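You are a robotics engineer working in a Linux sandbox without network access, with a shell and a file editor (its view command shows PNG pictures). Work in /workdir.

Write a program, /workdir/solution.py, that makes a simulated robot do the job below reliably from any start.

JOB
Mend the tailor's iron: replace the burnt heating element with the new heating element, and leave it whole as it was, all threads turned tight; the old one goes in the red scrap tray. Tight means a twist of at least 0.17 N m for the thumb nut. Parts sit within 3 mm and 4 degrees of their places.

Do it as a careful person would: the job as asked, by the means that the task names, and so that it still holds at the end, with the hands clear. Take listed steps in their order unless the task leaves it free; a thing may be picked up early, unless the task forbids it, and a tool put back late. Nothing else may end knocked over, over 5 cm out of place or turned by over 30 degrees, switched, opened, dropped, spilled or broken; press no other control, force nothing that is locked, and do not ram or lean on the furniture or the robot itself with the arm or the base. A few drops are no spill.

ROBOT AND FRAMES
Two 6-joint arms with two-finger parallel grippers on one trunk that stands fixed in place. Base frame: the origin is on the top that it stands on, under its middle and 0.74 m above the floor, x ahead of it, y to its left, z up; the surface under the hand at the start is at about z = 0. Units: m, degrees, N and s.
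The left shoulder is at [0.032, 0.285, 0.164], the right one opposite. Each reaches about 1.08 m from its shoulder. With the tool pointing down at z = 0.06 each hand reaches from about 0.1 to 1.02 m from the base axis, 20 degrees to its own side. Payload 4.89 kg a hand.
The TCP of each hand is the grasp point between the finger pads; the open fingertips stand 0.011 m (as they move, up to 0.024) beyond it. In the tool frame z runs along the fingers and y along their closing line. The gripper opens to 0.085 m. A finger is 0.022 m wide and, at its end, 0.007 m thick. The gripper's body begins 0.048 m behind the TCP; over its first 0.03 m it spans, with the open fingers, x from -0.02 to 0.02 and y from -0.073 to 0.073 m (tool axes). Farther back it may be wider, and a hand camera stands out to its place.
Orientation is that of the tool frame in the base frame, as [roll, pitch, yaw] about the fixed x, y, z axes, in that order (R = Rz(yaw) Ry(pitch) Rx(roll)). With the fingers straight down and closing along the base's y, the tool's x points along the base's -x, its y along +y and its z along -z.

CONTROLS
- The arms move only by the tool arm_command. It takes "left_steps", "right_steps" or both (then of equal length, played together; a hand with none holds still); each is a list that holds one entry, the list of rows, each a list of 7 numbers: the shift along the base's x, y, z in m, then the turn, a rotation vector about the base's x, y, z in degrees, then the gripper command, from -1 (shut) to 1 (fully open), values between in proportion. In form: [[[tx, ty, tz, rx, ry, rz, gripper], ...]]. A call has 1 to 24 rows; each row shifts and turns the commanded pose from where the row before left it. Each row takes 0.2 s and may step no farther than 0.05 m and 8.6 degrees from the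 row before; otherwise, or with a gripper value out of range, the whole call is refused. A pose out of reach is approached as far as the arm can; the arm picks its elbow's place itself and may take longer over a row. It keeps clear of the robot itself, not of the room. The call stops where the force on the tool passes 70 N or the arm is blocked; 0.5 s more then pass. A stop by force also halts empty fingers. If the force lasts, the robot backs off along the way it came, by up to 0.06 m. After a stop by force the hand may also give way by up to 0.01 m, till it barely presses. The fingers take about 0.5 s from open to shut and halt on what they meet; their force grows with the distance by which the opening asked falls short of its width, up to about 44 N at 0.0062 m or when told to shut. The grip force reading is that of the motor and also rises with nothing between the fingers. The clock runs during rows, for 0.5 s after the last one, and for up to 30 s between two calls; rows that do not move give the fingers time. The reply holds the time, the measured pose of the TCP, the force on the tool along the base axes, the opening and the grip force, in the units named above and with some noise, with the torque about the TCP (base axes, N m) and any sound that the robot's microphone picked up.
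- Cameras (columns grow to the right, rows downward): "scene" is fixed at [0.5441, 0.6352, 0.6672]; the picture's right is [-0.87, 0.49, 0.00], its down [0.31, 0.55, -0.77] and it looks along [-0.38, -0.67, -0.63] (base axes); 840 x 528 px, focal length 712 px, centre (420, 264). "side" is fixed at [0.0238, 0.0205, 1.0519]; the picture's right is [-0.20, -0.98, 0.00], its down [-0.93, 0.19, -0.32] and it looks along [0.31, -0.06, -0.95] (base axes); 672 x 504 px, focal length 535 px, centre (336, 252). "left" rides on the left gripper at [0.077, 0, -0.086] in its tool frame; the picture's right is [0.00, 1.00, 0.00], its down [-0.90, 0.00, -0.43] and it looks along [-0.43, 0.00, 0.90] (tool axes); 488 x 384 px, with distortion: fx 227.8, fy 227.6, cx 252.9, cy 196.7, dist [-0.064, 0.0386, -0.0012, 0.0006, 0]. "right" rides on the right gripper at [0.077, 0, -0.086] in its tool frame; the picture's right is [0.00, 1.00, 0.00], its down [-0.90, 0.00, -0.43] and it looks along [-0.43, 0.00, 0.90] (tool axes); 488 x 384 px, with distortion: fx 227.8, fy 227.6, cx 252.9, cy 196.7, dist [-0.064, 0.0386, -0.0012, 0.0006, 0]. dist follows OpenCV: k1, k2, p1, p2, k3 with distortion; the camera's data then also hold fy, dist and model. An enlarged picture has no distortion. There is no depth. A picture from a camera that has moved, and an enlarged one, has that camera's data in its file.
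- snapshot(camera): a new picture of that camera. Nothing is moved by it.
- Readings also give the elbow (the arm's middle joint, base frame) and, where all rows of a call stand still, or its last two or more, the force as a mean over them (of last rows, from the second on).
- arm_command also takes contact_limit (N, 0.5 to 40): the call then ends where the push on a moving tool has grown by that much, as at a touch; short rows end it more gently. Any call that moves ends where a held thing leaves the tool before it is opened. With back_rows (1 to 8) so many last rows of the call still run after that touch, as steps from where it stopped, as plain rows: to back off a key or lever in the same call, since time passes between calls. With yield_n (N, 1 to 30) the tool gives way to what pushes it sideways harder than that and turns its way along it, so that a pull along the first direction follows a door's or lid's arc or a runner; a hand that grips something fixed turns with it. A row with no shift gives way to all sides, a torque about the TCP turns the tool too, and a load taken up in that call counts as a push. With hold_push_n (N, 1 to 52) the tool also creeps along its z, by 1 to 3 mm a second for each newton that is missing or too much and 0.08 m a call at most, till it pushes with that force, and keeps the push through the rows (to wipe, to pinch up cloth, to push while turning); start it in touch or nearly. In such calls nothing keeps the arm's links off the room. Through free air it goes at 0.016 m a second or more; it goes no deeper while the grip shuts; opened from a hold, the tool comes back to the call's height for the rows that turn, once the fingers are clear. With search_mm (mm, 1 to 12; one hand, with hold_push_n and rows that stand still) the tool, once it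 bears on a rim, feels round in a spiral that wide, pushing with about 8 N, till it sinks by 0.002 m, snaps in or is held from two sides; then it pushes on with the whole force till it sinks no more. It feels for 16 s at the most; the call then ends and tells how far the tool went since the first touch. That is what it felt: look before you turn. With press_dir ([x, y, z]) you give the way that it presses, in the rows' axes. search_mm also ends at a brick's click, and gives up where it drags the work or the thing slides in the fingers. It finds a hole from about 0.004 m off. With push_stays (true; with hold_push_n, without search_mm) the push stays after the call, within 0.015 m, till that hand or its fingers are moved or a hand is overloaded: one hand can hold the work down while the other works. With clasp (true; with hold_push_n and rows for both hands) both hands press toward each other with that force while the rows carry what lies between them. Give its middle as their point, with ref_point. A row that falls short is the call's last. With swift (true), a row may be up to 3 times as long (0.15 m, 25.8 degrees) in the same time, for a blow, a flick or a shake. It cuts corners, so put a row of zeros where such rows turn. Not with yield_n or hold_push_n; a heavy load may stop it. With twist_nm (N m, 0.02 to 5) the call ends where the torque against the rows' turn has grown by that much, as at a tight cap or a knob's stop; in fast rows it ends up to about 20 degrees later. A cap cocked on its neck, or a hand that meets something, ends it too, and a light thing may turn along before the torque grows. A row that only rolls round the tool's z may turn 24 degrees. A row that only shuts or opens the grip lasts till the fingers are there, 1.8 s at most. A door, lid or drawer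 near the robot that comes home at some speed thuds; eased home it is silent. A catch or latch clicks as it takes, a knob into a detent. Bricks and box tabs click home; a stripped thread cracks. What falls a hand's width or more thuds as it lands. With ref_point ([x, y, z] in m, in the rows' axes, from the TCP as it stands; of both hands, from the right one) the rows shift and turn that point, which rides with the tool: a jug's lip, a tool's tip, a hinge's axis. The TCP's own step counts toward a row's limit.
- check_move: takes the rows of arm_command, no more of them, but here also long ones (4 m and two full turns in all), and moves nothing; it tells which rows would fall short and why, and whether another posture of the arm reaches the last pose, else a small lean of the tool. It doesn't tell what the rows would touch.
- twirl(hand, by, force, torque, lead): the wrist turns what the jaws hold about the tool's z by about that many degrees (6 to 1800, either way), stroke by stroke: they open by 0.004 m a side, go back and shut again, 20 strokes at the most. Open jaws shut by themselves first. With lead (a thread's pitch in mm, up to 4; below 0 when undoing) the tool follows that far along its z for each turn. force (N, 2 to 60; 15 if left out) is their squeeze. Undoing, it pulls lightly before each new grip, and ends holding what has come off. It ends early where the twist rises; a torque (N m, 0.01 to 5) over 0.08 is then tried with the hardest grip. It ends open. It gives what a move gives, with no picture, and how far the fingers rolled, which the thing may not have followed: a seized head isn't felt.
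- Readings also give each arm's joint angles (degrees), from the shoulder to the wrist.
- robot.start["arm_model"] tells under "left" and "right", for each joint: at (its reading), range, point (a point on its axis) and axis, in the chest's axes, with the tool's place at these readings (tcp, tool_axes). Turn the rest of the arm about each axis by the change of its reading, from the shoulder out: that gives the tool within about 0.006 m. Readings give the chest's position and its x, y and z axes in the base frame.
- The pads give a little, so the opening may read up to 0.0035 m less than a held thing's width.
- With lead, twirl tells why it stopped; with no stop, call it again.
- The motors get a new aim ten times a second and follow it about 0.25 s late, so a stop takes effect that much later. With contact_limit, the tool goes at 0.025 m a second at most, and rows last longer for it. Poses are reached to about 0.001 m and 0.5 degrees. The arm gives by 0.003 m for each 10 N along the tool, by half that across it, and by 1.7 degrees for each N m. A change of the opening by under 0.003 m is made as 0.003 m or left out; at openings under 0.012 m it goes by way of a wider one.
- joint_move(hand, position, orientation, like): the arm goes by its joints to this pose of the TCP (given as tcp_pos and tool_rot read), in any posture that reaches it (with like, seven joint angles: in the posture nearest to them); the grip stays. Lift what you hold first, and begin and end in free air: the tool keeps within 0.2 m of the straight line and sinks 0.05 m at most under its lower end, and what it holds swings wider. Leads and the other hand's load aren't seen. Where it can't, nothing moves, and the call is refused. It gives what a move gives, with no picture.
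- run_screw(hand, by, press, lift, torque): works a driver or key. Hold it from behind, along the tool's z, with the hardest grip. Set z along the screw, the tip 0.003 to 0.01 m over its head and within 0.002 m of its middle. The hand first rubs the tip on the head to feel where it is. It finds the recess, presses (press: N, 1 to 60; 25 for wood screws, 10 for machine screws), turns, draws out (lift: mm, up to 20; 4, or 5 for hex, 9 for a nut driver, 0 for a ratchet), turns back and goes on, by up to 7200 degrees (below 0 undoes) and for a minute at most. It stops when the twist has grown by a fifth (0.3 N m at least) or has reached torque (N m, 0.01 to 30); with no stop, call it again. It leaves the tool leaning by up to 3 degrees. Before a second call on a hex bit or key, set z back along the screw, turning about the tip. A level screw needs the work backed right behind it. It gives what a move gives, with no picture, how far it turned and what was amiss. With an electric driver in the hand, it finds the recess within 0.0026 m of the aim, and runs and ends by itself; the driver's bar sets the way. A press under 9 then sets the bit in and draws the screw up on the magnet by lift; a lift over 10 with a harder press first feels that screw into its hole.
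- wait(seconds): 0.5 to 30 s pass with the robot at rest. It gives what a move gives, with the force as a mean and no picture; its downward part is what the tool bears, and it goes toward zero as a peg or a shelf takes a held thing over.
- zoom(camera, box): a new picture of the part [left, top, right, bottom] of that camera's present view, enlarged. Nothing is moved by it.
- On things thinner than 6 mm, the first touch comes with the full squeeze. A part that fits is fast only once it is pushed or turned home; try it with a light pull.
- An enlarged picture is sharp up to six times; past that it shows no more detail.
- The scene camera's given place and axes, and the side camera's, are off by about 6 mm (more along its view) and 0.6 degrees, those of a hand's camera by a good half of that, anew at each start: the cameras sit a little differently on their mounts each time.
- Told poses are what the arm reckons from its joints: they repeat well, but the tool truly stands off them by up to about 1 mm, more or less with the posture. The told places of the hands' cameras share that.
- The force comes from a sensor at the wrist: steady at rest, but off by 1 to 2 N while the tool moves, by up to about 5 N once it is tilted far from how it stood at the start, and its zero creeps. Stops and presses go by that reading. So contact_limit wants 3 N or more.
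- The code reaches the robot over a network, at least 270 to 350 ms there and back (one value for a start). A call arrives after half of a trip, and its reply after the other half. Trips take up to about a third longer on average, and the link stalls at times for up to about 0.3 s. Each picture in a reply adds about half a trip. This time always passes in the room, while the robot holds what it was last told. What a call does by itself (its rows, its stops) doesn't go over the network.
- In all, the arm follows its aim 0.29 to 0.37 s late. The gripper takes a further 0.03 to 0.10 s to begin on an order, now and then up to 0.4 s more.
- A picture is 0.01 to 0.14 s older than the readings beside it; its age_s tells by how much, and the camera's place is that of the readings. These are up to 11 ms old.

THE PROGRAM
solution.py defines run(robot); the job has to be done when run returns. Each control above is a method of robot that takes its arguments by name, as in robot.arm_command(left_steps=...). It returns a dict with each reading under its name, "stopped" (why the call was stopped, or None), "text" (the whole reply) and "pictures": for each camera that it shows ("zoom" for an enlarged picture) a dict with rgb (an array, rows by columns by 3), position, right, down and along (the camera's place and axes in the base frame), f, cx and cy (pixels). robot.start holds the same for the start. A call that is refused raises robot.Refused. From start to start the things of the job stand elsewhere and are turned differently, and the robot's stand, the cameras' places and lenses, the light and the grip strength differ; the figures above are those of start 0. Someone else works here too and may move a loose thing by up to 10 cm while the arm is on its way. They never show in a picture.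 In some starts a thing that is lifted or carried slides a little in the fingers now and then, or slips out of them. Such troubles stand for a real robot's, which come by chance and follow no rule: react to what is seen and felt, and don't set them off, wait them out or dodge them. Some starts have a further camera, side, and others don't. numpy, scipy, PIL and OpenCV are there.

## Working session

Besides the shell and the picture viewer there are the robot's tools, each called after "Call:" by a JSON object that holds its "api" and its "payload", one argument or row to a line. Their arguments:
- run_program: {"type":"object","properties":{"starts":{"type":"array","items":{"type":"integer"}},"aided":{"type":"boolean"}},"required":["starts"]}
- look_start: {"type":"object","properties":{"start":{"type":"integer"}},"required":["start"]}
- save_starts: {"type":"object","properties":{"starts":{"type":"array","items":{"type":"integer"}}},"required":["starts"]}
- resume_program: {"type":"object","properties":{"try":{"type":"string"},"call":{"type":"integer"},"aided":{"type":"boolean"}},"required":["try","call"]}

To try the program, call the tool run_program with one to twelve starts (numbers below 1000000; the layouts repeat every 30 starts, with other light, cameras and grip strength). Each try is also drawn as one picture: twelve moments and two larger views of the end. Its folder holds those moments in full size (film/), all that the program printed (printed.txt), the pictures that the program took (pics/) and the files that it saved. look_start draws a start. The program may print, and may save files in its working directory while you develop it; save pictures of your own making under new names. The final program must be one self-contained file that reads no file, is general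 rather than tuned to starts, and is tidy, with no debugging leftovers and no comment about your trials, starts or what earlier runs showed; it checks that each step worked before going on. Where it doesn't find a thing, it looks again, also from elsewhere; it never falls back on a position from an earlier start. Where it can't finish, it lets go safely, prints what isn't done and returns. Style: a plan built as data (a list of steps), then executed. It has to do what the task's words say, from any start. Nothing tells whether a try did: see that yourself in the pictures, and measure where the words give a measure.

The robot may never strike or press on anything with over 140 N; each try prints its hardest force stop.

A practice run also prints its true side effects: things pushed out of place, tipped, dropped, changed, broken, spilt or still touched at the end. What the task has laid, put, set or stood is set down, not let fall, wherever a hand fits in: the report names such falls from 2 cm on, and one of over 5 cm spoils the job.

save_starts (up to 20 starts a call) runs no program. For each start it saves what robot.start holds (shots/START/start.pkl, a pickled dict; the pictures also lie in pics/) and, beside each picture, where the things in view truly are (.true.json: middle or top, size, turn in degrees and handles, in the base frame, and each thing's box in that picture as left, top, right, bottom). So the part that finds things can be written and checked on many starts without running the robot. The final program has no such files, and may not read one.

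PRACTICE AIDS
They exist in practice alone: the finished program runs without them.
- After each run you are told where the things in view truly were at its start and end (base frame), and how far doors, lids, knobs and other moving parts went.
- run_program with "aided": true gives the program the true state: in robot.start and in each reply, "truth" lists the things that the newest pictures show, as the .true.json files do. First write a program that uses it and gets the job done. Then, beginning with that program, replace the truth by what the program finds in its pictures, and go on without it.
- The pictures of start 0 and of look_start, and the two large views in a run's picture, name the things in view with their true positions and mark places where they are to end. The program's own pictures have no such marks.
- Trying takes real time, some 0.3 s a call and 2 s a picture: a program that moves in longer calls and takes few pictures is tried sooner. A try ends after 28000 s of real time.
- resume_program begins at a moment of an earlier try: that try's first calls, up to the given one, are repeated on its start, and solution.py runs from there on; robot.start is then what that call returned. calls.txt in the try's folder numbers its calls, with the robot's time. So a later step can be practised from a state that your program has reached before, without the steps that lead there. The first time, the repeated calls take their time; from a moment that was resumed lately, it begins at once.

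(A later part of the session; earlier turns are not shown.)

```bash
cd /workdir; cat > my/keep.sh <<'E'
#!/bin/bash
# keep.sh 014 : copy logs and zooms of a run to data/
for d in /workdir/runs/$1_*; do t=/workdir/data/r$(basename $d); mkdir -p $t; cp $d/pics/*zoom* $d/log.txt $d/meta.jsonl $d/*.pkl $t/ 2>/dev/null; done
E
chmod +x my/keep.sh; my/keep.sh 014; rm -rf data/r012_*; df -h /workdir | tail -1
for s in 0 23 7; do echo "--- $s"; tail -9 runs/014_start$s/log.txt | cut -c1-250; done
```

```text
/dev/vda        252G  2.0G   80G   3% /
--- 0
196 549.2 r 22 d [37.0, -282.9, -49.4] -9  -> [276.7, -300.0, 140.8] [-179.9, -3.9, 170.6] F [-0.3, 0.4, 0.8] T [-0.05, -0.05, 0.02] w 0.0565 j6 5.3  
197 zoom {'camera': 'right', 'box': [91, 51, 413, 303]} 
   # refine new element [267.3, -299.5, 11.2] y-99.4 t3.1 s0.97 sup [1. 1.] guess [268.0, -299.3, 11.9] y-99.4 t3.9
198 551.8 r 1 d [-2.5, 0.8, 0.2] 0  -> [274.7, -299.9, 141.0] [-179.6, -2.9, 170.6] F [-0.3, 0.3, 0.4] T [-0.02, -0.04, 0.01] w 0.0533 j6 5.8  
199 556.9 r 21 d [-5.6, 0.1, -100.8] 0 {'contact_limit': 5} -> [267.9, -299.4, 40.2] [-179.6, -2.9, 170.6] F [0.0, 0.2, 0.9] T [-0.01, -0.02, 0.02] w 0.0533 j6 5.8  
200 558.5 r 2 d [0.0, 0.0, 0.0] 0  -> [267.9, -299.5, 39.9] [-179.5, -2.9, 170.6] F [-0.8, 0.3, 1.3] T [-0.01, -0.07, 0.04] w 0.036 j6 5.8  
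201 560.4 r 24 d [-28.4, 282.2, 77.9] 9  -> [267.0, -299.4, 113.7] [179.8, -0.1, 170.6] F [-0.4, 0.3, 0.1] T [-0.02, -0.07, -0.01] w 0.0 j6 5.4 row 5 (right): the held thing left the tool; cmd is now the measured one 
!!!!! the part slipped out of the fingers
202 snapshot {'camera': 'scene'} [new [262, -315, 24] -98 4]
--- 23
86 243.9 l 9 d [0.0, 0.0, -1.5] -90  -> [239.3, 126.3, 96.0] [-179.9, 0.0, 44.8] F [0.6, -0.8, 0.3] T [0.02, -0.03, -0.01] w 0.024 j6 -99.5  
87 246.2 l 7 d [0.0, 0.0, 1.8] 90  -> [239.4, 126.2, 96.9] [-180.0, -0.2, 135.1] F [0.3, -0.6, 0.0] T [0.08, 0.04, 0.0] w 0.024 j6 -9.2  
88 247.8 l 3 d [0.0, 0.0, 2.0] 0  -> [239.5, 126.3, 98.9] [-180.0, -0.2, 135.1] F [0.1, 0.0, -0.1] T [0.0, 0.0, 0.01] w 0.024 j6 -9.2  
89 249.4 l 3 d [-0.3, -0.6, 11.5] 0  -> [239.5, 126.0, 110.6] [-180.0, -0.2, 135.1] F [0.0, -0.1, 0.0] T [0.02, -0.01, -0.01] w 0.024 j6 -9.2  
90 251.8 l 7 d [0.4, 66.7, -0.4] -45  -> [240.5, 192.3, 109.9] [-179.6, 0.0, 90.2] F [0.2, -0.3, 0.4] T [0.04, 0.01, 0.01] w 0.024 j6 -65.9  
91 253.6 l 4 d [-0.2, 0.2, -65.2] 0  -> [239.8, 193.0, 44.7] [-179.9, -0.2, 90.2] F [0.0, 0.4, 0.9] T [-0.06, -0.01, 0.02] w 0.0224 j6 -65.5  
92 254.2 l 18 d [0.0, -0.1, -26.1] 0 {'contact_limit': 3} -> [239.8, 193.0, 44.9] [-179.9, -0.2, 90.2] F [0.4, 0.8, 1.1] T [-0.11, 0.05, 0.02] w 0.0 j6 -65.5 row 1 (left): the held thing left the tool; cmd is now the measured one 
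!!!!! the part slipped out of the fingers
93 snapshot {'camera': 'scene'} [nut [240, 193, 9] -111 0] [handwheel [215, 620, 22] -90 0] [valve [295, 620, 27] -90 0]
--- 7
92 253.7 l 6 d [-0.1, 66.1, -0.2] -45  -> [290.4, 191.7, 110.6] [-179.7, -0.1, 89.8] F [0.4, 0.1, 0.0] T [-0.05, 0.07, -0.01] w 0.0239 j6 -69.9  
93 255.5 l 4 d [-0.1, 0.3, -65.4] 0  -> [290.4, 192.1, 45.1] [-179.7, -0.1, 89.9] F [0.4, -0.2, 0.6] T [0.0, 0.05, 0.01] w 0.0239 j6 -69.8  
94 259.1 l 18 d [-0.1, 0.1, -26.2] 0 {'contact_limit': 3} -> [290.2, 192.3, 28.0] [-179.9, 0.2, 89.9] F [0.5, -0.3, 0.8] T [0.01, 0.07, 0.0] w 0.0239 j6 -70.1 row 14 (left): touch; cmd now lies on the row's line, as far along as the tool got 
95 260.7 l 2 d [0.0, 0.0, 0.0] 0  -> [290.1, 192.3, 28.0] [-179.9, 0.2, 89.9] F [0.3, 0.2, 0.6] T [-0.04, 0.06, -0.01] w 0.0328 j6 -70.1  
96 262.0 l 2 d [0.0, -0.0, 60.0] 0  -> [290.1, 192.1, 87.9] [-179.9, 0.3, 89.9] F [0.2, -0.2, 0.2] T [0.0, 0.05, -0.01] w 0.0328 j6 -70.1  
97 zoom {'camera': 'left', 'box': [212, 164, 293, 228]} [nut [290, 192, 9] -131 0] [handwheel [265, 620, 22] -90 0]
   # refine thumb nut [290.0, 192.7, 0.0] y89.7 t0.0 s0.85 sup [1.   0.25] guess [290.2, 192.3, 0.0] y89.7 t0.0
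!!!!! the thumb nut is not where it was put
98 snapshot {'camera': 'scene'} 
```

```bash
cd /workdir; for s in 16 21 2; do echo "--- $s"; sed -n '/===== 9/,$p' runs/014_start$s/log.txt | cut -c1-230; done
```

```text
--- 16
===== 9 screw on the heel nut call 230
231 663.5 l 7 d [1.3, 94.9, -48.6] 0  -> [289.0, 127.8, 152.6] [-180.0, -0.1, 90.0] F [0.4, 0.4, 0.4] T [-0.08, 0.05, 0.03] w 0.0437 j6 -59.2  
232 zoom {'camera': 'left', 'box': [212, 161, 293, 225]} 
   # find_stud [289.4, 127.1, 62.0] y90.0 t0.0 guess [289.3, 128.0, 62.0] y90.0 t0.0
233 667.1 l 6 d [0.7, 65.2, -55.7] 0  -> [289.3, 192.6, 96.5] [-180.0, -0.1, 90.0] F [0.2, 0.8, 0.4] T [-0.13, 0.01, 0.03] w 0.0437 j6 -69.7  
234 zoom {'camera': 'left', 'box': [212, 159, 293, 223]} 
   # refine thumb nut [289.9, 193.4, 0.0] y89.8 t0.0 s0.77 sup [1. 1.] guess [289.9, 193.2, 0.0] y89.8 t0.0
235 669.7 l 1 d [0.2, 0.5, 0.0] 0  -> [289.5, 192.6, 96.3] [179.9, -0.1, 90.0] F [0.2, 0.8, 0.8] T [-0.15, 0.03, 0.03] w 0.0315 j6 -69.7  
236 673.6 l 14 d [0.2, 0.3, -69.9] 0 {'contact_limit': 5} -> [289.5, 193.2, 26.1] [-180.0, -0.1, 90.0] F [0.5, 0.5, 0.4] T [-0.09, 0.07, 0.03] w 0.0315 j6 -69.8  
237 675.3 l 2 d [0.0, 0.0, 0.0] 0  -> [289.5, 193.2, 26.1] [179.9, -0.1, 90.0] F [0.2, 0.8, 0.5] T [-0.13, 0.04, 0.03] w 0.0234 j6 -69.8  
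238 678.1 l 9 d [-0.4, -66.3, 89.0] 0  -> [288.9, 126.5, 115.6] [179.9, -0.1, 90.0] F [0.0, 0.8, 0.0] T [-0.13, 0.02, 0.0] w 0.0234 j6 -59.0  
239 zoom {'camera': 'left', 'box': [195, 200, 308, 288]} [nut [289, 126, 98] -125 0]
   # refine thumb nut [288.9, 122.3, 83.9] y90.0 t0.1 s0.70 sup [0.84 1.  ] guess [288.9, 126.5, 89.1] y90.0 t0.1
   # measure_grip thumb nut moved [-4.2, 0.0, -5.2] y-0.0 t0.0
240 680.2 l 1 d [0.2, 4.5, -4.9] 0  -> [289.0, 131.0, 110.8] [179.9, -0.1, 90.0] F [0.2, 0.3, 0.5] T [-0.05, 0.01, 0.03] w 0.0234 j6 -59.7  
241 684.0 l 18 d [0.2, 0.1, -17.0] 0 {'contact_limit': 3} -> [289.2, 130.9, 100.0] [179.9, -0.1, 90.0] F [0.2, 0.2, 0.6] T [-0.06, 0.03, 0.02] w 0.0234 j6 -59.7 row 15 (left): touch; cmd now lies on the row's line, as far along as
242 687.8 l 9 d [0.1, -4.2, -5.9] 45  -> [289.2, 126.8, 97.8] [179.9, -0.2, 135.2] F [-4.0, 2.0, 9.6] T [-0.06, 0.15, 0.01] w 0.0 j6 -13.8  
!!!!! the thumb nut is not between the fingers
243 snapshot {'camera': 'scene'} [nut [381, 190, 9] 118 180]
--- 21
===== 9 screw on the heel nut call 240
241 683.7 l 7 d [-1.5, 94.8, -46.7] 0  -> [238.6, 127.8, 151.8] [179.9, 0.0, 90.6] F [-0.3, 0.3, 0.4] T [-0.02, -0.07, 0.01] w 0.0445 j6 -53.8  
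242 zoom {'camera': 'left', 'box': [212, 162, 293, 226]} 
   # find_stud [239.5, 126.8, 62.0] y90.6 t0.0 guess [238.8, 127.6, 62.0] y90.6 t0.0
243 687.2 l 6 d [1.3, 65.1, -55.4] 0  -> [239.5, 192.4, 96.7] [180.0, 0.3, 90.1] F [0.2, 0.3, 0.4] T [-0.02, -0.01, 0.0] w 0.0445 j6 -66.0  
244 zoom {'camera': 'left', 'box': [213, 158, 294, 222]} 
   # refine thumb nut [240.0, 192.6, 0.0] y90.3 t0.0 s0.79 sup [1.  0.5] guess [240.1, 192.8, 0.0] y90.3 t0.0
245 689.9 l 1 d [0.1, -0.1, 0.0] 0  -> [239.5, 192.3, 96.8] [180.0, 0.3, 90.1] F [0.0, 0.3, 0.5] T [-0.03, -0.02, 0.01] w 0.0315 j6 -65.9  
246 693.9 l 15 d [0.2, 0.1, -70.2] 0 {'contact_limit': 5} -> [239.9, 192.3, 25.9] [-179.8, -0.1, 90.6] F [0.1, 0.0, 0.3] T [0.03, -0.03, 0.0] w 0.0315 j6 -65.1  
247 695.5 l 2 d [0.0, 0.0, 0.0] 0  -> [239.8, 192.4, 25.8] [-179.8, -0.1, 90.6] F [0.2, 0.1, 0.2] T [0.01, -0.02, 0.0] w 0.0239 j6 -65.1  
248 698.4 l 9 d [-0.4, -65.8, 89.0] 0  -> [239.4, 126.5, 114.8] [-179.8, -0.1, 90.6] F [0.0, 0.7, -0.1] T [-0.08, -0.03, 0.0] w 0.0239 j6 -53.8  
249 zoom {'camera': 'left', 'box': [196, 200, 308, 288]} [nut [239, 126, 98] -129 0]
   # refine thumb nut [239.4, 122.6, 83.4] y90.6 t0.2 s0.57 sup [0.88 1.  ] guess [239.3, 126.5, 88.3] y90.6 t0.2
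   # measure_grip thumb nut moved [-3.9, -0.0, -4.9] y0.0 t0.0
250 700.5 l 1 d [-0.0, 4.1, -4.8] 0  -> [239.4, 130.2, 110.9] [-179.8, -0.1, 90.6] F [0.0, 0.1, 0.0] T [0.02, -0.03, 0.0] w 0.0239 j6 -54.4  
251 704.0 l 18 d [0.0, 0.2, -17.2] 0 {'contact_limit': 3} -> [239.5, 130.4, 99.7] [-179.8, -0.1, 90.6] F [-0.6, -0.1, 1.0] T [0.01, -0.1, 0.01] w 0.0239 j6 -54.3 row 13 (left): touch; cmd now lies on the row's line, as far along a
252 707.8 l 9 d [0.1, -3.9, -5.6] 45  -> [239.2, 126.8, 94.8] [-179.9, -0.2, 135.9] F [-1.7, -0.5, 0.6] T [-0.03, -0.07, 0.02] w 0.0053 j6 -8.5  ['heard: thud']
!!!!! the thumb nut is not between the fingers
253 snapshot {'camera': 'scene'} [new [241, 18, 38] -90 0] [hood [240, 25, 76] -90 0] [nut [285, 179, 11] 65 90]
--- 2
===== 9 screw on the heel nut call 245
246 647.9 l 7 d [1.0, 94.2, -46.3] 0  -> [291.3, 25.4, 151.6] [-179.9, 0.0, 89.8] F [0.1, 0.1, 0.1] T [-0.02, 0.02, 0.0] w 0.0444 j6 -47.7  
247 zoom {'camera': 'left', 'box': [212, 161, 293, 225]} 
   # find_stud [290.7, 25.1, 62.0] y90.0 t0.0 guess [290.9, 25.1, 62.0] y90.0 t0.0
248 651.3 l 6 d [1.2, 67.0, -55.3] 0  -> [292.7, 92.3, 96.6] [-179.8, 0.0, 89.8] F [-0.1, -0.6, -0.1] T [0.07, 0.01, 0.0] w 0.0444 j6 -55.1  
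249 zoom {'camera': 'left', 'box': [212, 159, 293, 223]} 
   # refine thumb nut [292.3, 92.1, 0.0] y89.9 t0.0 s0.78 sup [1.   0.75] guess [292.3, 92.2, 0.0] y89.9 t0.0
250 653.6 l 1 d [-0.1, -0.2, 0.0] 0  -> [292.8, 92.1, 97.0] [-179.9, 0.0, 89.8] F [0.2, -0.4, -0.4] T [0.05, 0.05, 0.0] w 0.0316 j6 -55.1  
251 657.5 l 15 d [-0.2, -0.0, -70.2] 0 {'contact_limit': 5} -> [292.3, 91.9, 25.9] [-179.9, 0.0, 89.8] F [0.1, -0.1, -0.1] T [0.02, 0.03, 0.0] w 0.0316 j6 -55.0  
252 659.0 l 2 d [0.0, 0.0, 0.0] 0  -> [292.3, 91.9, 26.0] [-179.9, 0.0, 89.8] F [0.1, -0.4, 0.2] T [0.04, 0.05, 0.0] w 0.0237 j6 -55.0  
253 661.9 l 9 d [-1.6, -66.9, 89.0] 0  -> [290.8, 24.4, 115.8] [-180.0, 0.0, 90.3] F [0.2, 0.1, -0.5] T [-0.02, 0.06, 0.0] w 0.0237 j6 -47.0  
254 zoom {'camera': 'left', 'box': [196, 199, 309, 287]} [nut [291, 24, 99] -128 0]
   # refine thumb nut [290.8, 20.2, 84.4] y90.3 t0.0 s0.32 sup [0.77 1.  ] guess [290.8, 24.4, 89.3] y90.3 t0.0
!!!!! the thumb nut is not seen in the hand
255 snapshot {'camera': 'scene'} 
```

```bash
cd /workdir; ls; wc -l src/*.py my/*.py; cat my/build.sh
```

```text
data
my
pics
runs
shots
solution.py
src
start0
   88 src/a_geom.py
  135 src/b_fit.py
   81 src/c_curves.py
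   97 src/d_parts.py
  103 src/e_find.py
  121 src/f_hand.py
  153 src/g_bench.py
  125 src/h_nuts.py
  148 src/i_steps.py
   34 my/cal0.py
   23 my/cal1.py
   71 my/debug.py
   15 my/det1.py
    8 my/det2.py
   11 my/det3.py
   33 my/dev.py
   37 my/e.py
   18 my/e1.py
   11 my/ext1.py
    7 my/ext2.py
   26 my/ext3.py
   26 my/ext4.py
    8 my/ext5.py
   57 my/lib0.py
    7 my/mask.py
   12 my/mont.py
   25 my/pic.py
   14 my/tab.py
   20 my/vt.py
 1514 total
#!/bin/bash
# build.sh final | dev [extra.py]
cd /workdir
if [ "$1" = final ]; then cat src/*.py > solution.py; else cat src/*.py my/debug.py $2 > solution.py; fi
python3 -c "import ast;ast.parse(open('/workdir/solution.py').read())" && wc -l solution.py
```

```bash
cd /workdir; cat src/a_geom.py src/b_fit.py src/c_curves.py
```

```text
from dataclasses import dataclass, replace
from functools import cache
from typing import Callable

import cv2
import numpy as np
from scipy.spatial.transform import Rotation

MM = 0.001
X, Y, Z = np.eye(3)
OPEN = 0.085


# ------------------------------------------------------------------ poses (4 x 4 matrices)

def pose(position=(0, 0, 0), turn=(0, 0, 0)):
    """The pose at a position, turned by a rotation vector in degrees."""
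    matrix = np.eye(4)
    matrix[:3, :3] = Rotation.from_rotvec(np.array(turn, float), degrees=True).as_matrix()
    matrix[:3, 3] = position
    return matrix


def level(position, yaw):
    return pose(position, yaw * Z)


def tool_down(position, yaw, lean=0.0):
    """A tool that points down, its camera toward the yaw, its fingers leaning toward the camera."""
    return level(position, yaw) @ pose(turn=180 * X) @ pose(turn=lean * Y)


def inverse(matrix):
    return np.linalg.inv(matrix)


def carry(matrix, points):
    return np.asarray(points, float) @ matrix[:3, :3].T + matrix[:3, 3]


def shifted(matrix, shift):
    return pose(shift) @ matrix


def at_height(matrix, height):
    return shifted(matrix, (height - matrix[2, 3]) * Z)


def turn_between(start, end):
    return Rotation.from_matrix(end[:3, :3] @ start[:3, :3].T).as_rotvec(degrees=True)


def gap(first, second):
    """How far two poses lie apart, in metres and in degrees."""
    return np.linalg.norm(first[:3, 3] - second[:3, 3]), np.linalg.norm(turn_between(first, second))


def yaw_of(matrix):
    return np.degrees(np.arctan2(matrix[1, 0], matrix[0, 0]))


def tilt_of(matrix):
    return np.degrees(np.arccos(np.clip(matrix[2, 2], -1, 1)))


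def heading(yaw):
    return np.array([np.cos(np.radians(yaw)), np.sin(np.radians(yaw)), 0.0])


def wrap(angle):
    return (angle + 180) % 360 - 180


def unit(vectors):
    return vectors / np.maximum(np.linalg.norm(vectors, axis=-1, keepdims=True), 1e-12)



def blend(start, end, share):
    turned = pose(turn=share * turn_between(start, end)) @ shifted(start, -start[:3, 3])
    return shifted(turned, start[:3, 3] + share * (end - start)[:3, 3])


def nearest_on(way, place):
    """The pose on a way of poses that lies nearest to a pose."""
    poses = [blend(start, end, share) for start, end in zip(way, way[1:])
             for share in np.linspace(0, 1, 21)]
    return min(poses, key=lambda other: np.dot(gap(other, place), (1, 0.2 * MM)))


# ------------------------------------------------------------------ pictures and edge fitting

class View:
    """An undistorted picture of a hand's camera, with its colour gradients."""

    def __init__(self, picture, lens_fix=np.eye(4), opening=OPEN):
        self.told = camera_pose(picture)
        self.camera = self.told @ lens_fix
        self.focal = picture["f"]
        self.centre = np.array([picture["cx"], picture["cy"]]) - 0.5
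        self.opening = opening
        self.rgb = np.asarray(picture["rgb"], np.float32)
        self.size = np.array(self.rgb.shape[1::-1])
        self.smooth = cv2.GaussianBlur(np.sqrt(self.rgb + 10), (0, 0), 0.7)
        self.slopes = slopes_of(self.smooth)
        self.grain = max(np.median(np.linalg.norm(self.slopes[0], axis=2)), 0.02)
        self.table_colour = np.median(self.rgb[:self.size[1] * 2 // 3], axis=(0, 1)) + 1

    def pixels(self, points):
        """Where points given in the camera's frame show."""
        return self.centre + self.focal * points[..., :2] / np.maximum(points[..., 2:], 1e-4)

    def project(self, points):
        return self.pixels(carry(inverse(self.camera), points))

    def shows(self, pixels):
        """Which pixels lie in the picture and are not taken up by the hand's own fingers."""
        inside = np.all((pixels > 2) & (pixels < self.size - 3), axis=-1)
        across, down = np.moveaxis((pixels - self.centre) / self.focal, -1, 0)
        across, half = np.abs(across), self.opening / 2
        tips = 0.06 + 41 * half ** 2
        outer = 7.6 * half + 0.15 + 0.6 * (down - tips) + 2.0 * np.maximum(down - 0.33, 0)
        fingers = (down > tips) & (across < outer) & (across > 7.3 * half - 0.005)
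        return inside & ~fingers & (down < 0.62)

    def nearest_edges(self, pixels, normals, signs, reach):
        """Per pixel: the offset along its normal to the best edge within reach, and its merit."""
        offsets = np.arange(-np.ceil(2 * reach) - 1, np.ceil(2 * reach) + 2) / 2
        grid = pixels[:, None] + offsets[None, :, None] * normals[:, None]
        slopes = [sample(slope, grid) for slope in self.slopes]
        strength, merit, rising = edginess(slopes, normals.T[..., None, None], self.grain)
        merit = (merit * (rising * signs[:, None] >= 0))[:, 1:-1]
        before, here, after = strength[:, :-2], strength[:, 1:-1], strength[:, 2:]
        merit *= (here >= before) & (here > after)
        best = np.argmax(merit * np.exp(-(offsets[1:-1] / reach) ** 2), axis=1)
        rows = np.arange(len(best))
        before, here, after, merit = (values[rows, best] for values in (before, here, after, merit))
        fine = 0.25 * (after - before) / np.maximum(2 * here - before - after, 1e-6)
        return offsets[best + 1] + np.clip(fine, -0.25, 0.25), merit


def camera_pose(picture):
    matrix = pose(picture["position"])
    axes = np.stack([picture["right"], picture["down"], picture["along"]], axis=1)
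    matrix[:3, :3] = Rotation.from_matrix(axes).as_matrix()
    return matrix


def sample(image, pixels):
    grid = np.clip(pixels, -1e4, 1e4).astype(np.float32)
    return cv2.remap(image, grid[..., 0], grid[..., 1], cv2.INTER_LINEAR,
                     borderMode=cv2.BORDER_REPLICATE)


def slopes_of(image):
    return [cv2.Sobel(image, cv2.CV_32F, *axis) / 8 for axis in ((1, 0), (0, 1))]


def edginess(slopes, normal, grain):
    """The colour slope along a normal, how clearly it is an edge (0 to 1), and if it brightens."""
    across = slopes[0] * normal[0] + slopes[1] * normal[1]
    along = slopes[1] * normal[0] - slopes[0] * normal[1]
    strength = np.linalg.norm(across, axis=2)
    clear = np.maximum(strength - 1.2 * np.linalg.norm(along, axis=2) - grain, 0)
    return strength, clear / (clear + 6 * grain), np.sign(across.sum(axis=2))


def match(view, model, placing, reach):
    """Pairs the model's visible edge points with edges of the picture."""
    edges = model(inverse(placing)[:3, 3])
    points = carry(placing, edges[:, :3])
    pixels = view.pixels(points)
    ahead = unit(view.pixels(points + 1e-4 * edges[:, 3:6] @ placing[:3, :3].T) - pixels)
    seen = view.shows(pixels) & (points[:, 2] > 0.02)
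    if seen.sum() < 8:
        return edges[:0, :3], pixels[:0], pixels[:0], np.zeros(0)
    normals = np.stack([ahead[seen, 1], -ahead[seen, 0]], axis=1)
    reach = np.clip(reach * view.focal / np.median(points[seen, 2]), 1.5, 40)
    offsets, merit = view.nearest_edges(pixels[seen], normals, edges[seen, 6], reach)
    return edges[seen, :3], pixels[seen] + offsets[:, None] * normals, normals, merit


def fit(terms, spread, reach):
    """Finds the parameters that lay edge models on the pictures' edges.

    A term is (view, model, placing): model(eye) lists edge points, and placing(parameters) is the
    model's pose in the camera's frame. spread tells how far each parameter may lie from zero.
    Returns the parameters and the share of the edge points that found their edge.
    """
    spread = np.array(spread, float)
    scaled = np.zeros(len(spread))
    identity = np.eye(len(spread))

    def misses(values, pairs):
        return np.concatenate([
            np.sum((view.pixels(carry(placing(values * spread), points)) - found) * normals, axis=1)
            for (view, _, placing), (points, found, normals, _) in zip(terms, pairs)])

    for near in np.geomspace(reach, 0.5 * MM, 9):
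        pairs = [match(view, model, placing(scaled * spread), near) for view, model, placing in terms]
        merit = np.concatenate([pair[3] for pair in pairs])
        if np.count_nonzero(merit) < 12:
            return scaled * spread, 0.0
        miss = misses(scaled, pairs)
        slopes = np.stack([misses(scaled + row / 1e3, pairs) - miss for row in identity], axis=1) * 1e3
        step = np.zeros(len(spread))
        for _ in range(6):
            rest = miss + slopes @ step
            scale = max(0.4, 2.5 * np.median(np.abs(rest[merit > 0])))
            weighted = slopes.T * (merit / (1 + (rest / scale) ** 2) ** 2 / (2 * scale) ** 2)
            step = -np.linalg.solve(weighted @ slopes + identity, weighted @ miss + scaled)
        scaled += step
    sharp = np.concatenate([np.full(len(pair[3]), max(0.7, view.focal / 450))
                            for (view, _, _), pair in zip(terms, pairs)])
    return scaled * spread, float(np.mean((np.abs(rest) < sharp) * np.minimum(3 * merit, 1)))


def fit_pose(views, model, guess, spread, reach):
    """Refines a pose; spread gives the shifts along its own axes (m), then the turns (degrees)."""
    terms = [(view, model, lambda p, seen=inverse(view.camera) @ guess: seen @ pose(p[:3], p[3:]))
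             for view in views]
    values, score = fit(terms, spread, reach)
    return guess @ pose(values[:3], values[3:]), score

# ------------------------------------------------------------------ edge models of the parts
# A model lists rows of (point, tangent, sign) for an eye in the part's frame. Outlines run
# anticlockwise; sign is 1 where the inside is the brighter, -1 where the darker, else 0.

def polyline(corners, spacing=2.0, sign=0, closed=False):
    """Edge points along corners given in millimetres."""
    corners = np.array(corners, float)
    if closed:
        corners = np.vstack([corners, corners[:1]])
    legs = np.diff(corners, axis=0)
    ends = np.cumsum(np.linalg.norm(legs, axis=1))
    count = max(round(ends[-1] / spacing), 1)
    places = (np.arange(count) + 0.5) * ends[-1] / count
    leg = np.searchsorted(ends, places)
    tangents = unit(legs)[leg]
    points = corners[leg + 1] - (ends[leg] - places)[:, None] * tangents
    return np.column_stack([points * MM, tangents, np.full(count, sign)])


def ring(x, z, radius, count=24, sign=0):
    angles = np.arange(count) * 2 * np.pi / count
    cos, sin = np.cos(angles), np.sin(angles)
    points = np.column_stack([x + radius * cos, radius * sin, np.full(count, z)])
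    return np.column_stack([points * MM, -sin, cos, np.zeros(count), np.full(count, sign)])


def rectangle(x0, x1, half, z, spacing=2.0, sign=0):
    return polyline([(x0, -half, z), (x1, -half, z), (x1, half, z), (x0, half, z)], spacing, sign, True)


def mirrored(stations, z, spacing=2.0, sign=0):
    """The outline through (x, half width) stations from heel to tip."""
    side = [(x, -half, z) for x, half in stations]
    return polyline(side + [(x, -y, z) for x, y, _ in side[::-1]], spacing, sign, True)


def faces(edges, eye):
    """Which points of an outline have their outer wall turned toward the eye."""
    return np.sum(np.cross(edges[:, 3:6], Z) * (eye - edges[:, :3]), axis=1) > 0


def silhouette(top, thickness, eye):
    """The outer contour of a prism under the outline top."""
    edges = top.copy()
    edges[faces(top, eye), 2] -= thickness * MM
    return edges


def widened(outline, outward, upward):
    edges = outline.copy()
    edges[:, :3] += (outward * np.cross(edges[:, 3:6], Z) + upward * Z) * MM
    return edges


def moved(model, shift, eye):
    edges = model(eye - np.array(shift) * MM)
    edges[:, :3] += np.array(shift) * MM
    return edges


def clear_of(edges, eye, low, high):
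    """The edge points that a box (corners in millimetres) does not hide from the eye."""
    rays = eye - edges[:, :3]
    rays[np.abs(rays) < 1e-9] = 1e-9
    first, second = ((np.array(corner) * MM - edges[:, :3]) / rays for corner in (low, high))
    enter, leave = np.minimum(first, second).max(axis=1), np.maximum(first, second).min(axis=1)
    return edges[(enter > leave) | (leave < 0)]


def flanks(start, end, radius, eye, spacing=2.0):
    """The two contour lines of a cylinder between two points given in millimetres."""
    start, end = np.array(start, float), np.array(end, float)
    axis = unit(end - start)
    away = eye / MM - start
    away -= axis * (away @ axis)
    near = min(radius / max(np.linalg.norm(away), 1e-6), 1.0)
    sideways = np.sqrt(1 - near ** 2) * np.cross(axis, unit(away))
    offsets = [radius * (near * unit(away) + side * sideways) for side in (1, -1)]
    return np.vstack([polyline([start + offset, end + offset], spacing) for offset in offsets])
```

```bash
cd /workdir; cat src/d_parts.py src/e_find.py
```

```text
# The parts' frames: x toward the iron's tip, z up from the underside, the origin midway between
# the two holes. Sizes are in millimetres, outlines as (x, half width).
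STUD_X = 94.05
PLATE = [(-104.1, 45.0), (-80, 47.1), (-55, 48.5), (-27, 49.05), (-15, 48.85), (0, 47.95),
         (15, 46.3), (30, 43.65), (45, 40.25), (60, 35.8), (75, 30.3), (90, 23.8), (103.3, 17.2),
         (115, 7.6), (124, 1.6), (134.6, 1.6)]
SOLE = [(-111.4, 53.5), (-85, 55.8), (-55, 57.05), (-25, 57.6), (0, 56.6), (15, 55), (30, 52.6),
        (45, 49.2), (60, 45), (75, 39.8), (90, 33.3), (105, 26), (120, 17.6), (148.2, 0.3)]


def holes(z, radius, sign=0):
    return np.vstack([ring(x, z, radius, 20, sign) for x in (-STUD_X, STUD_X)])


def nut_edges(eye):
    outline = silhouette(ring(0, 17.7, 11.6, 42, -1), 17.4, eye)
    return np.vstack([outline, ring(0, 18, 3.3, 14, -1)])


def element_edges(eye):
    plate = np.vstack([mirrored(PLATE, 4, 2.5), holes(4, 3.75)])
    block = rectangle(-17.7, 17.7, 10.7, 22)
    discs = [ring(x, 24, 3.5, 14) for x in (-9, 9)]
    return np.vstack([clear_of(plate, eye, (-18, -11, 5), (18, 11, 24)), block, *discs])


def hood_edges(eye):
    deck = mirrored(PLATE, 36, 2.5)
    bevel = widened(deck[deck[:, 0] < 0.1], 3, -2)
    shell = np.vstack([deck, bevel, holes(36, 3.9)])
    pins = [flanks((-127, y, 18), (-119, y, 18), 2, eye, 1) for y in (-9.5, 9.5)]
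    below = clear_of(np.vstack(pins), eye, (-117, -47, 0), (100, 47, 36))
    return np.vstack([clear_of(np.vstack([shell, below]), eye, (-60, -14, 37), (60, 14, 99)),
                      flanks((-42, 0, 85), (42, 0, 85), 13.7, eye)])


def closed_iron_edges(eye):
    """The hood with both nuts on it."""
    edges = hood_edges(eye)
    for x in (-STUD_X, STUD_X):
        edges = clear_of(edges, eye, (x - 12, -12, 35), (x + 12, 12, 54))
    nuts = [moved(nut_edges, (x, 0, 36), eye) for x in (-STUD_X, STUD_X)]
    return np.vstack([edges, clear_of(np.vstack(nuts), eye, (-60, -14, 37), (60, 14, 99))])


def sole_edges(eye):
    """The soleplate with its studs; z counts from its top."""
    studs = [flanks((x, 0, 38), (x, 0, 46), 3, eye, 1) for x in (-STUD_X, STUD_X)]
    return np.vstack([mirrored(SOLE, 0, 5), holes(48, 2), *studs])


def is_red(colour):
    red, green, blue = np.moveaxis(colour, -1, 0)
    return (red > 1.3 * green) & (red - green > 2.5 * (green - blue))


def is_pale(colour):
    return colour.min(axis=-1) > 0.85


def is_dark(colour):
    return colour.max(axis=-1) < 0.75


def is_brown(colour):
    return (colour[..., 2] < 0.95) & (colour[..., 0] > 1.1 * colour[..., 2])


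@dataclass(frozen=True)
class Part:
    name: str
    edges: Callable          # its edge model
    tint: Callable           # true for the colour, against the table's, that it has at the spots
    spots: tuple             # millimetres
    radius: float
    spread: tuple            # how far a level guess may be off: three shifts, three turns
    least_score: float       # the share of its edges that a picture has to show
    turns: int = 360         # the turn after which it looks the same


def spots(xs, ys, z):
    return tuple((x, y, z) for x in xs for y in ys)


LEVEL = (5 * MM, 5 * MM, 2 * MM, 0.3, 0.3, 3)
LOOSE = (5 * MM, 5 * MM, 6 * MM, 6, 3, 3)
HANDLE_SPOTS = spots((-40, -20, 0, 20, 40), (-6, 6), 95)
PLATE_SPOTS = spots((-90, -80), (-30, -15, 15, 30), 4) + spots((-60, -45, 45, 60), (0,), 4)

CLOSED_IRON = Part("iron", closed_iron_edges, is_red, HANDLE_SPOTS, 0.15, LEVEL, 0.42)
HOOD = Part("hood", hood_edges, is_red, HANDLE_SPOTS, 0.15, LEVEL, 0.35)
NEW = Part("new element", element_edges, is_pale, PLATE_SPOTS, 0.14, LOOSE, 0.5)
BURNT = Part("burnt element", element_edges, is_brown, PLATE_SPOTS, 0.14, LOOSE, 0.5)
NUT = Part("thumb nut", nut_edges, is_dark, spots((-6, 6), (-6, 6), 18), 0.02,
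           (5 * MM, 5 * MM, 0, 0, 0, 0), 0.35, turns=1)


# ------------------------------------------------------------------ finding parts

def tinted(view, part, pixels):
    """At which pixels the picture has the part's colour."""
    return part.tint(sample(view.rgb, pixels) / view.table_colour) & view.shows(pixels)


def candidates(view, part, centre, radius, count=5):
    """Level poses at the centre's height, within a radius of it, that best suit the picture."""
    cell = 1.25 * MM if part.radius < 0.05 else 2.5 * MM
    free, rim = int(radius / cell) + 1, int(part.radius / cell) + 2
    steps = np.arange(-free - rim, free + rim + 1) * cell
    grid = centre + np.stack([*np.meshgrid(steps, steps), np.zeros((len(steps),) * 2)], axis=-1)
    blur = 0.4 * cell * view.focal / (view.camera[2, 3] - centre[2])
    smooth = cv2.GaussianBlur(view.smooth, (0, 0), blur)

    @cache
    def answers(height):
        """Per heading of the outward normal and per sign: how well each cell suits an edge."""
        pixels = view.project(grid + height * Z)
        slopes, shows = slopes_of(sample(smooth, pixels)), view.shows(pixels)
        maps = {}
        for sector in range(8):
            _, merit, rising = edginess(slopes, heading(22.5 * sector), 0.05)
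            outer, inner = (cv2.dilate((merit * (rising == way) * shows).astype(np.float32),
                                       np.ones((3, 3))) for way in (1, -1))
            maps[sector, -1] = maps[sector + 8, 1] = outer
            maps[sector, 1] = maps[sector + 8, -1] = inner
            maps[sector, 0] = maps[sector + 8, 0] = np.maximum(outer, inner)
        clutter = np.mean([maps[sector, 0] for sector in range(8)], axis=0)
        return {key: found - 0.7 * clutter for key, found in maps.items()}

    def window(image, point):
        column, row = rim + np.rint(point[:2] / cell).astype(int)
        return image[row:row + 2 * free + 1, column:column + 2 * free + 1]

    edges = part.edges(100 * Z)
    edges = edges[::len(edges) // 100 + 1]
    places = np.array(part.spots) * MM
    colour = tinted(view, part, view.project(grid + places[0, 2] * Z)).astype(np.float32)
    best, best_yaw = np.zeros((2, 2 * free + 1, 2 * free + 1), np.float32)
    for yaw in range(0, part.turns, 3):
        turn = level((0, 0, 0), yaw)
        sectors = np.rint((np.degrees(np.arctan2(edges[:, 4], edges[:, 3])) + yaw - 90) / 22.5) % 16
        score = sum(window(answers(round(point[2], 2))[sector, sign], point)
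                    for point, sector, sign in zip(carry(turn, edges[:, :3]), sectors, edges[:, 6]))
        score *= np.minimum(np.mean([window(colour, p) for p in carry(turn, places)], axis=0), 0.6)
        best_yaw[score > best] = yaw
        best = np.maximum(best, score)
    poses = []
    while len(poses) < count and best.max() > 0:
        row, column = np.unravel_index(best.argmax(), best.shape)
        poses.append(level(grid[rim + row, rim + column], best_yaw[row, column]))
        cv2.circle(best, (int(column), int(row)), 4, 0, -1)
    return poses


def support(view, part, place):
    """The shares of the part's edge points that show, and of its spots that have their colour."""
    edges = part.edges(carry(inverse(place), view.camera[:3, 3]))
    pixels = view.project(carry(place, np.array(part.spots) * MM))
    return (view.shows(view.project(carry(place, edges[:, :3]))).mean(),
            tinted(view, part, pixels[None]).sum() / max(view.shows(pixels).sum(), 1))


def refine(views, part, guess, spread, drops=(0,)):
    """The best fit of the part from the guess and from places beside and below it, with its score."""
    starts = [shifted(guess, -drop * Z) @ pose(3 * MM * way)
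              for drop in drops for way in (0 * X, X, -X, Y, -Y)]
    return max((fit_pose(views, part.edges, start, spread, 5 * MM) for start in starts),
               key=lambda result: result[1])


def is_shown(view, part, place, score):
    seen, coloured = support(view, part, place)
    return score >= part.least_score and seen >= 0.3 and coloured >= 0.5


def locate(view, part, near, radius, heights):
    """The pose of the part within a radius of a point, lying at one of the heights, or None."""
    fits = [fit_pose([view], part.edges, guess, part.spread, 8 * MM) for height in heights
            for guess in candidates(view, part, np.array([*near[:2], height]), radius)]
    fits = [(place, score) for place, score in fits if is_shown(view, part, place, score)]
    if not fits:
        return None
    return refine([view], part, max(fits, key=lambda result: result[1])[0], part.spread)[0]


def locate_tray(view, near):
    """The pose of the red tray, its x along its length, or None."""
    cell, steps = 1.5 * MM, np.arange(-260, 261)
    grid = np.stack([*np.meshgrid(steps * cell, steps * cell), np.zeros((len(steps),) * 2)], axis=-1)
    pixels = view.project(grid + (*near[:2], 0.027))
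    red = is_red(sample(view.rgb, pixels) / view.table_colour) & view.shows(pixels)
    red = cv2.morphologyEx(red.astype(np.uint8), cv2.MORPH_OPEN, np.ones((3, 3)))
    for contour in cv2.findContours(red, cv2.RETR_EXTERNAL, cv2.CHAIN_APPROX_SIMPLE)[0]:
        centre, sides, angle = cv2.minAreaRect(contour)
        if np.allclose(np.sort(sides) * cell, (0.15, 0.29), atol=0.018):
            middle = near[:2] + (np.array(centre) + steps[0]) * cell
            return level((*middle, 0), angle + 90 * (sides[1] > sides[0]))
    return None
```

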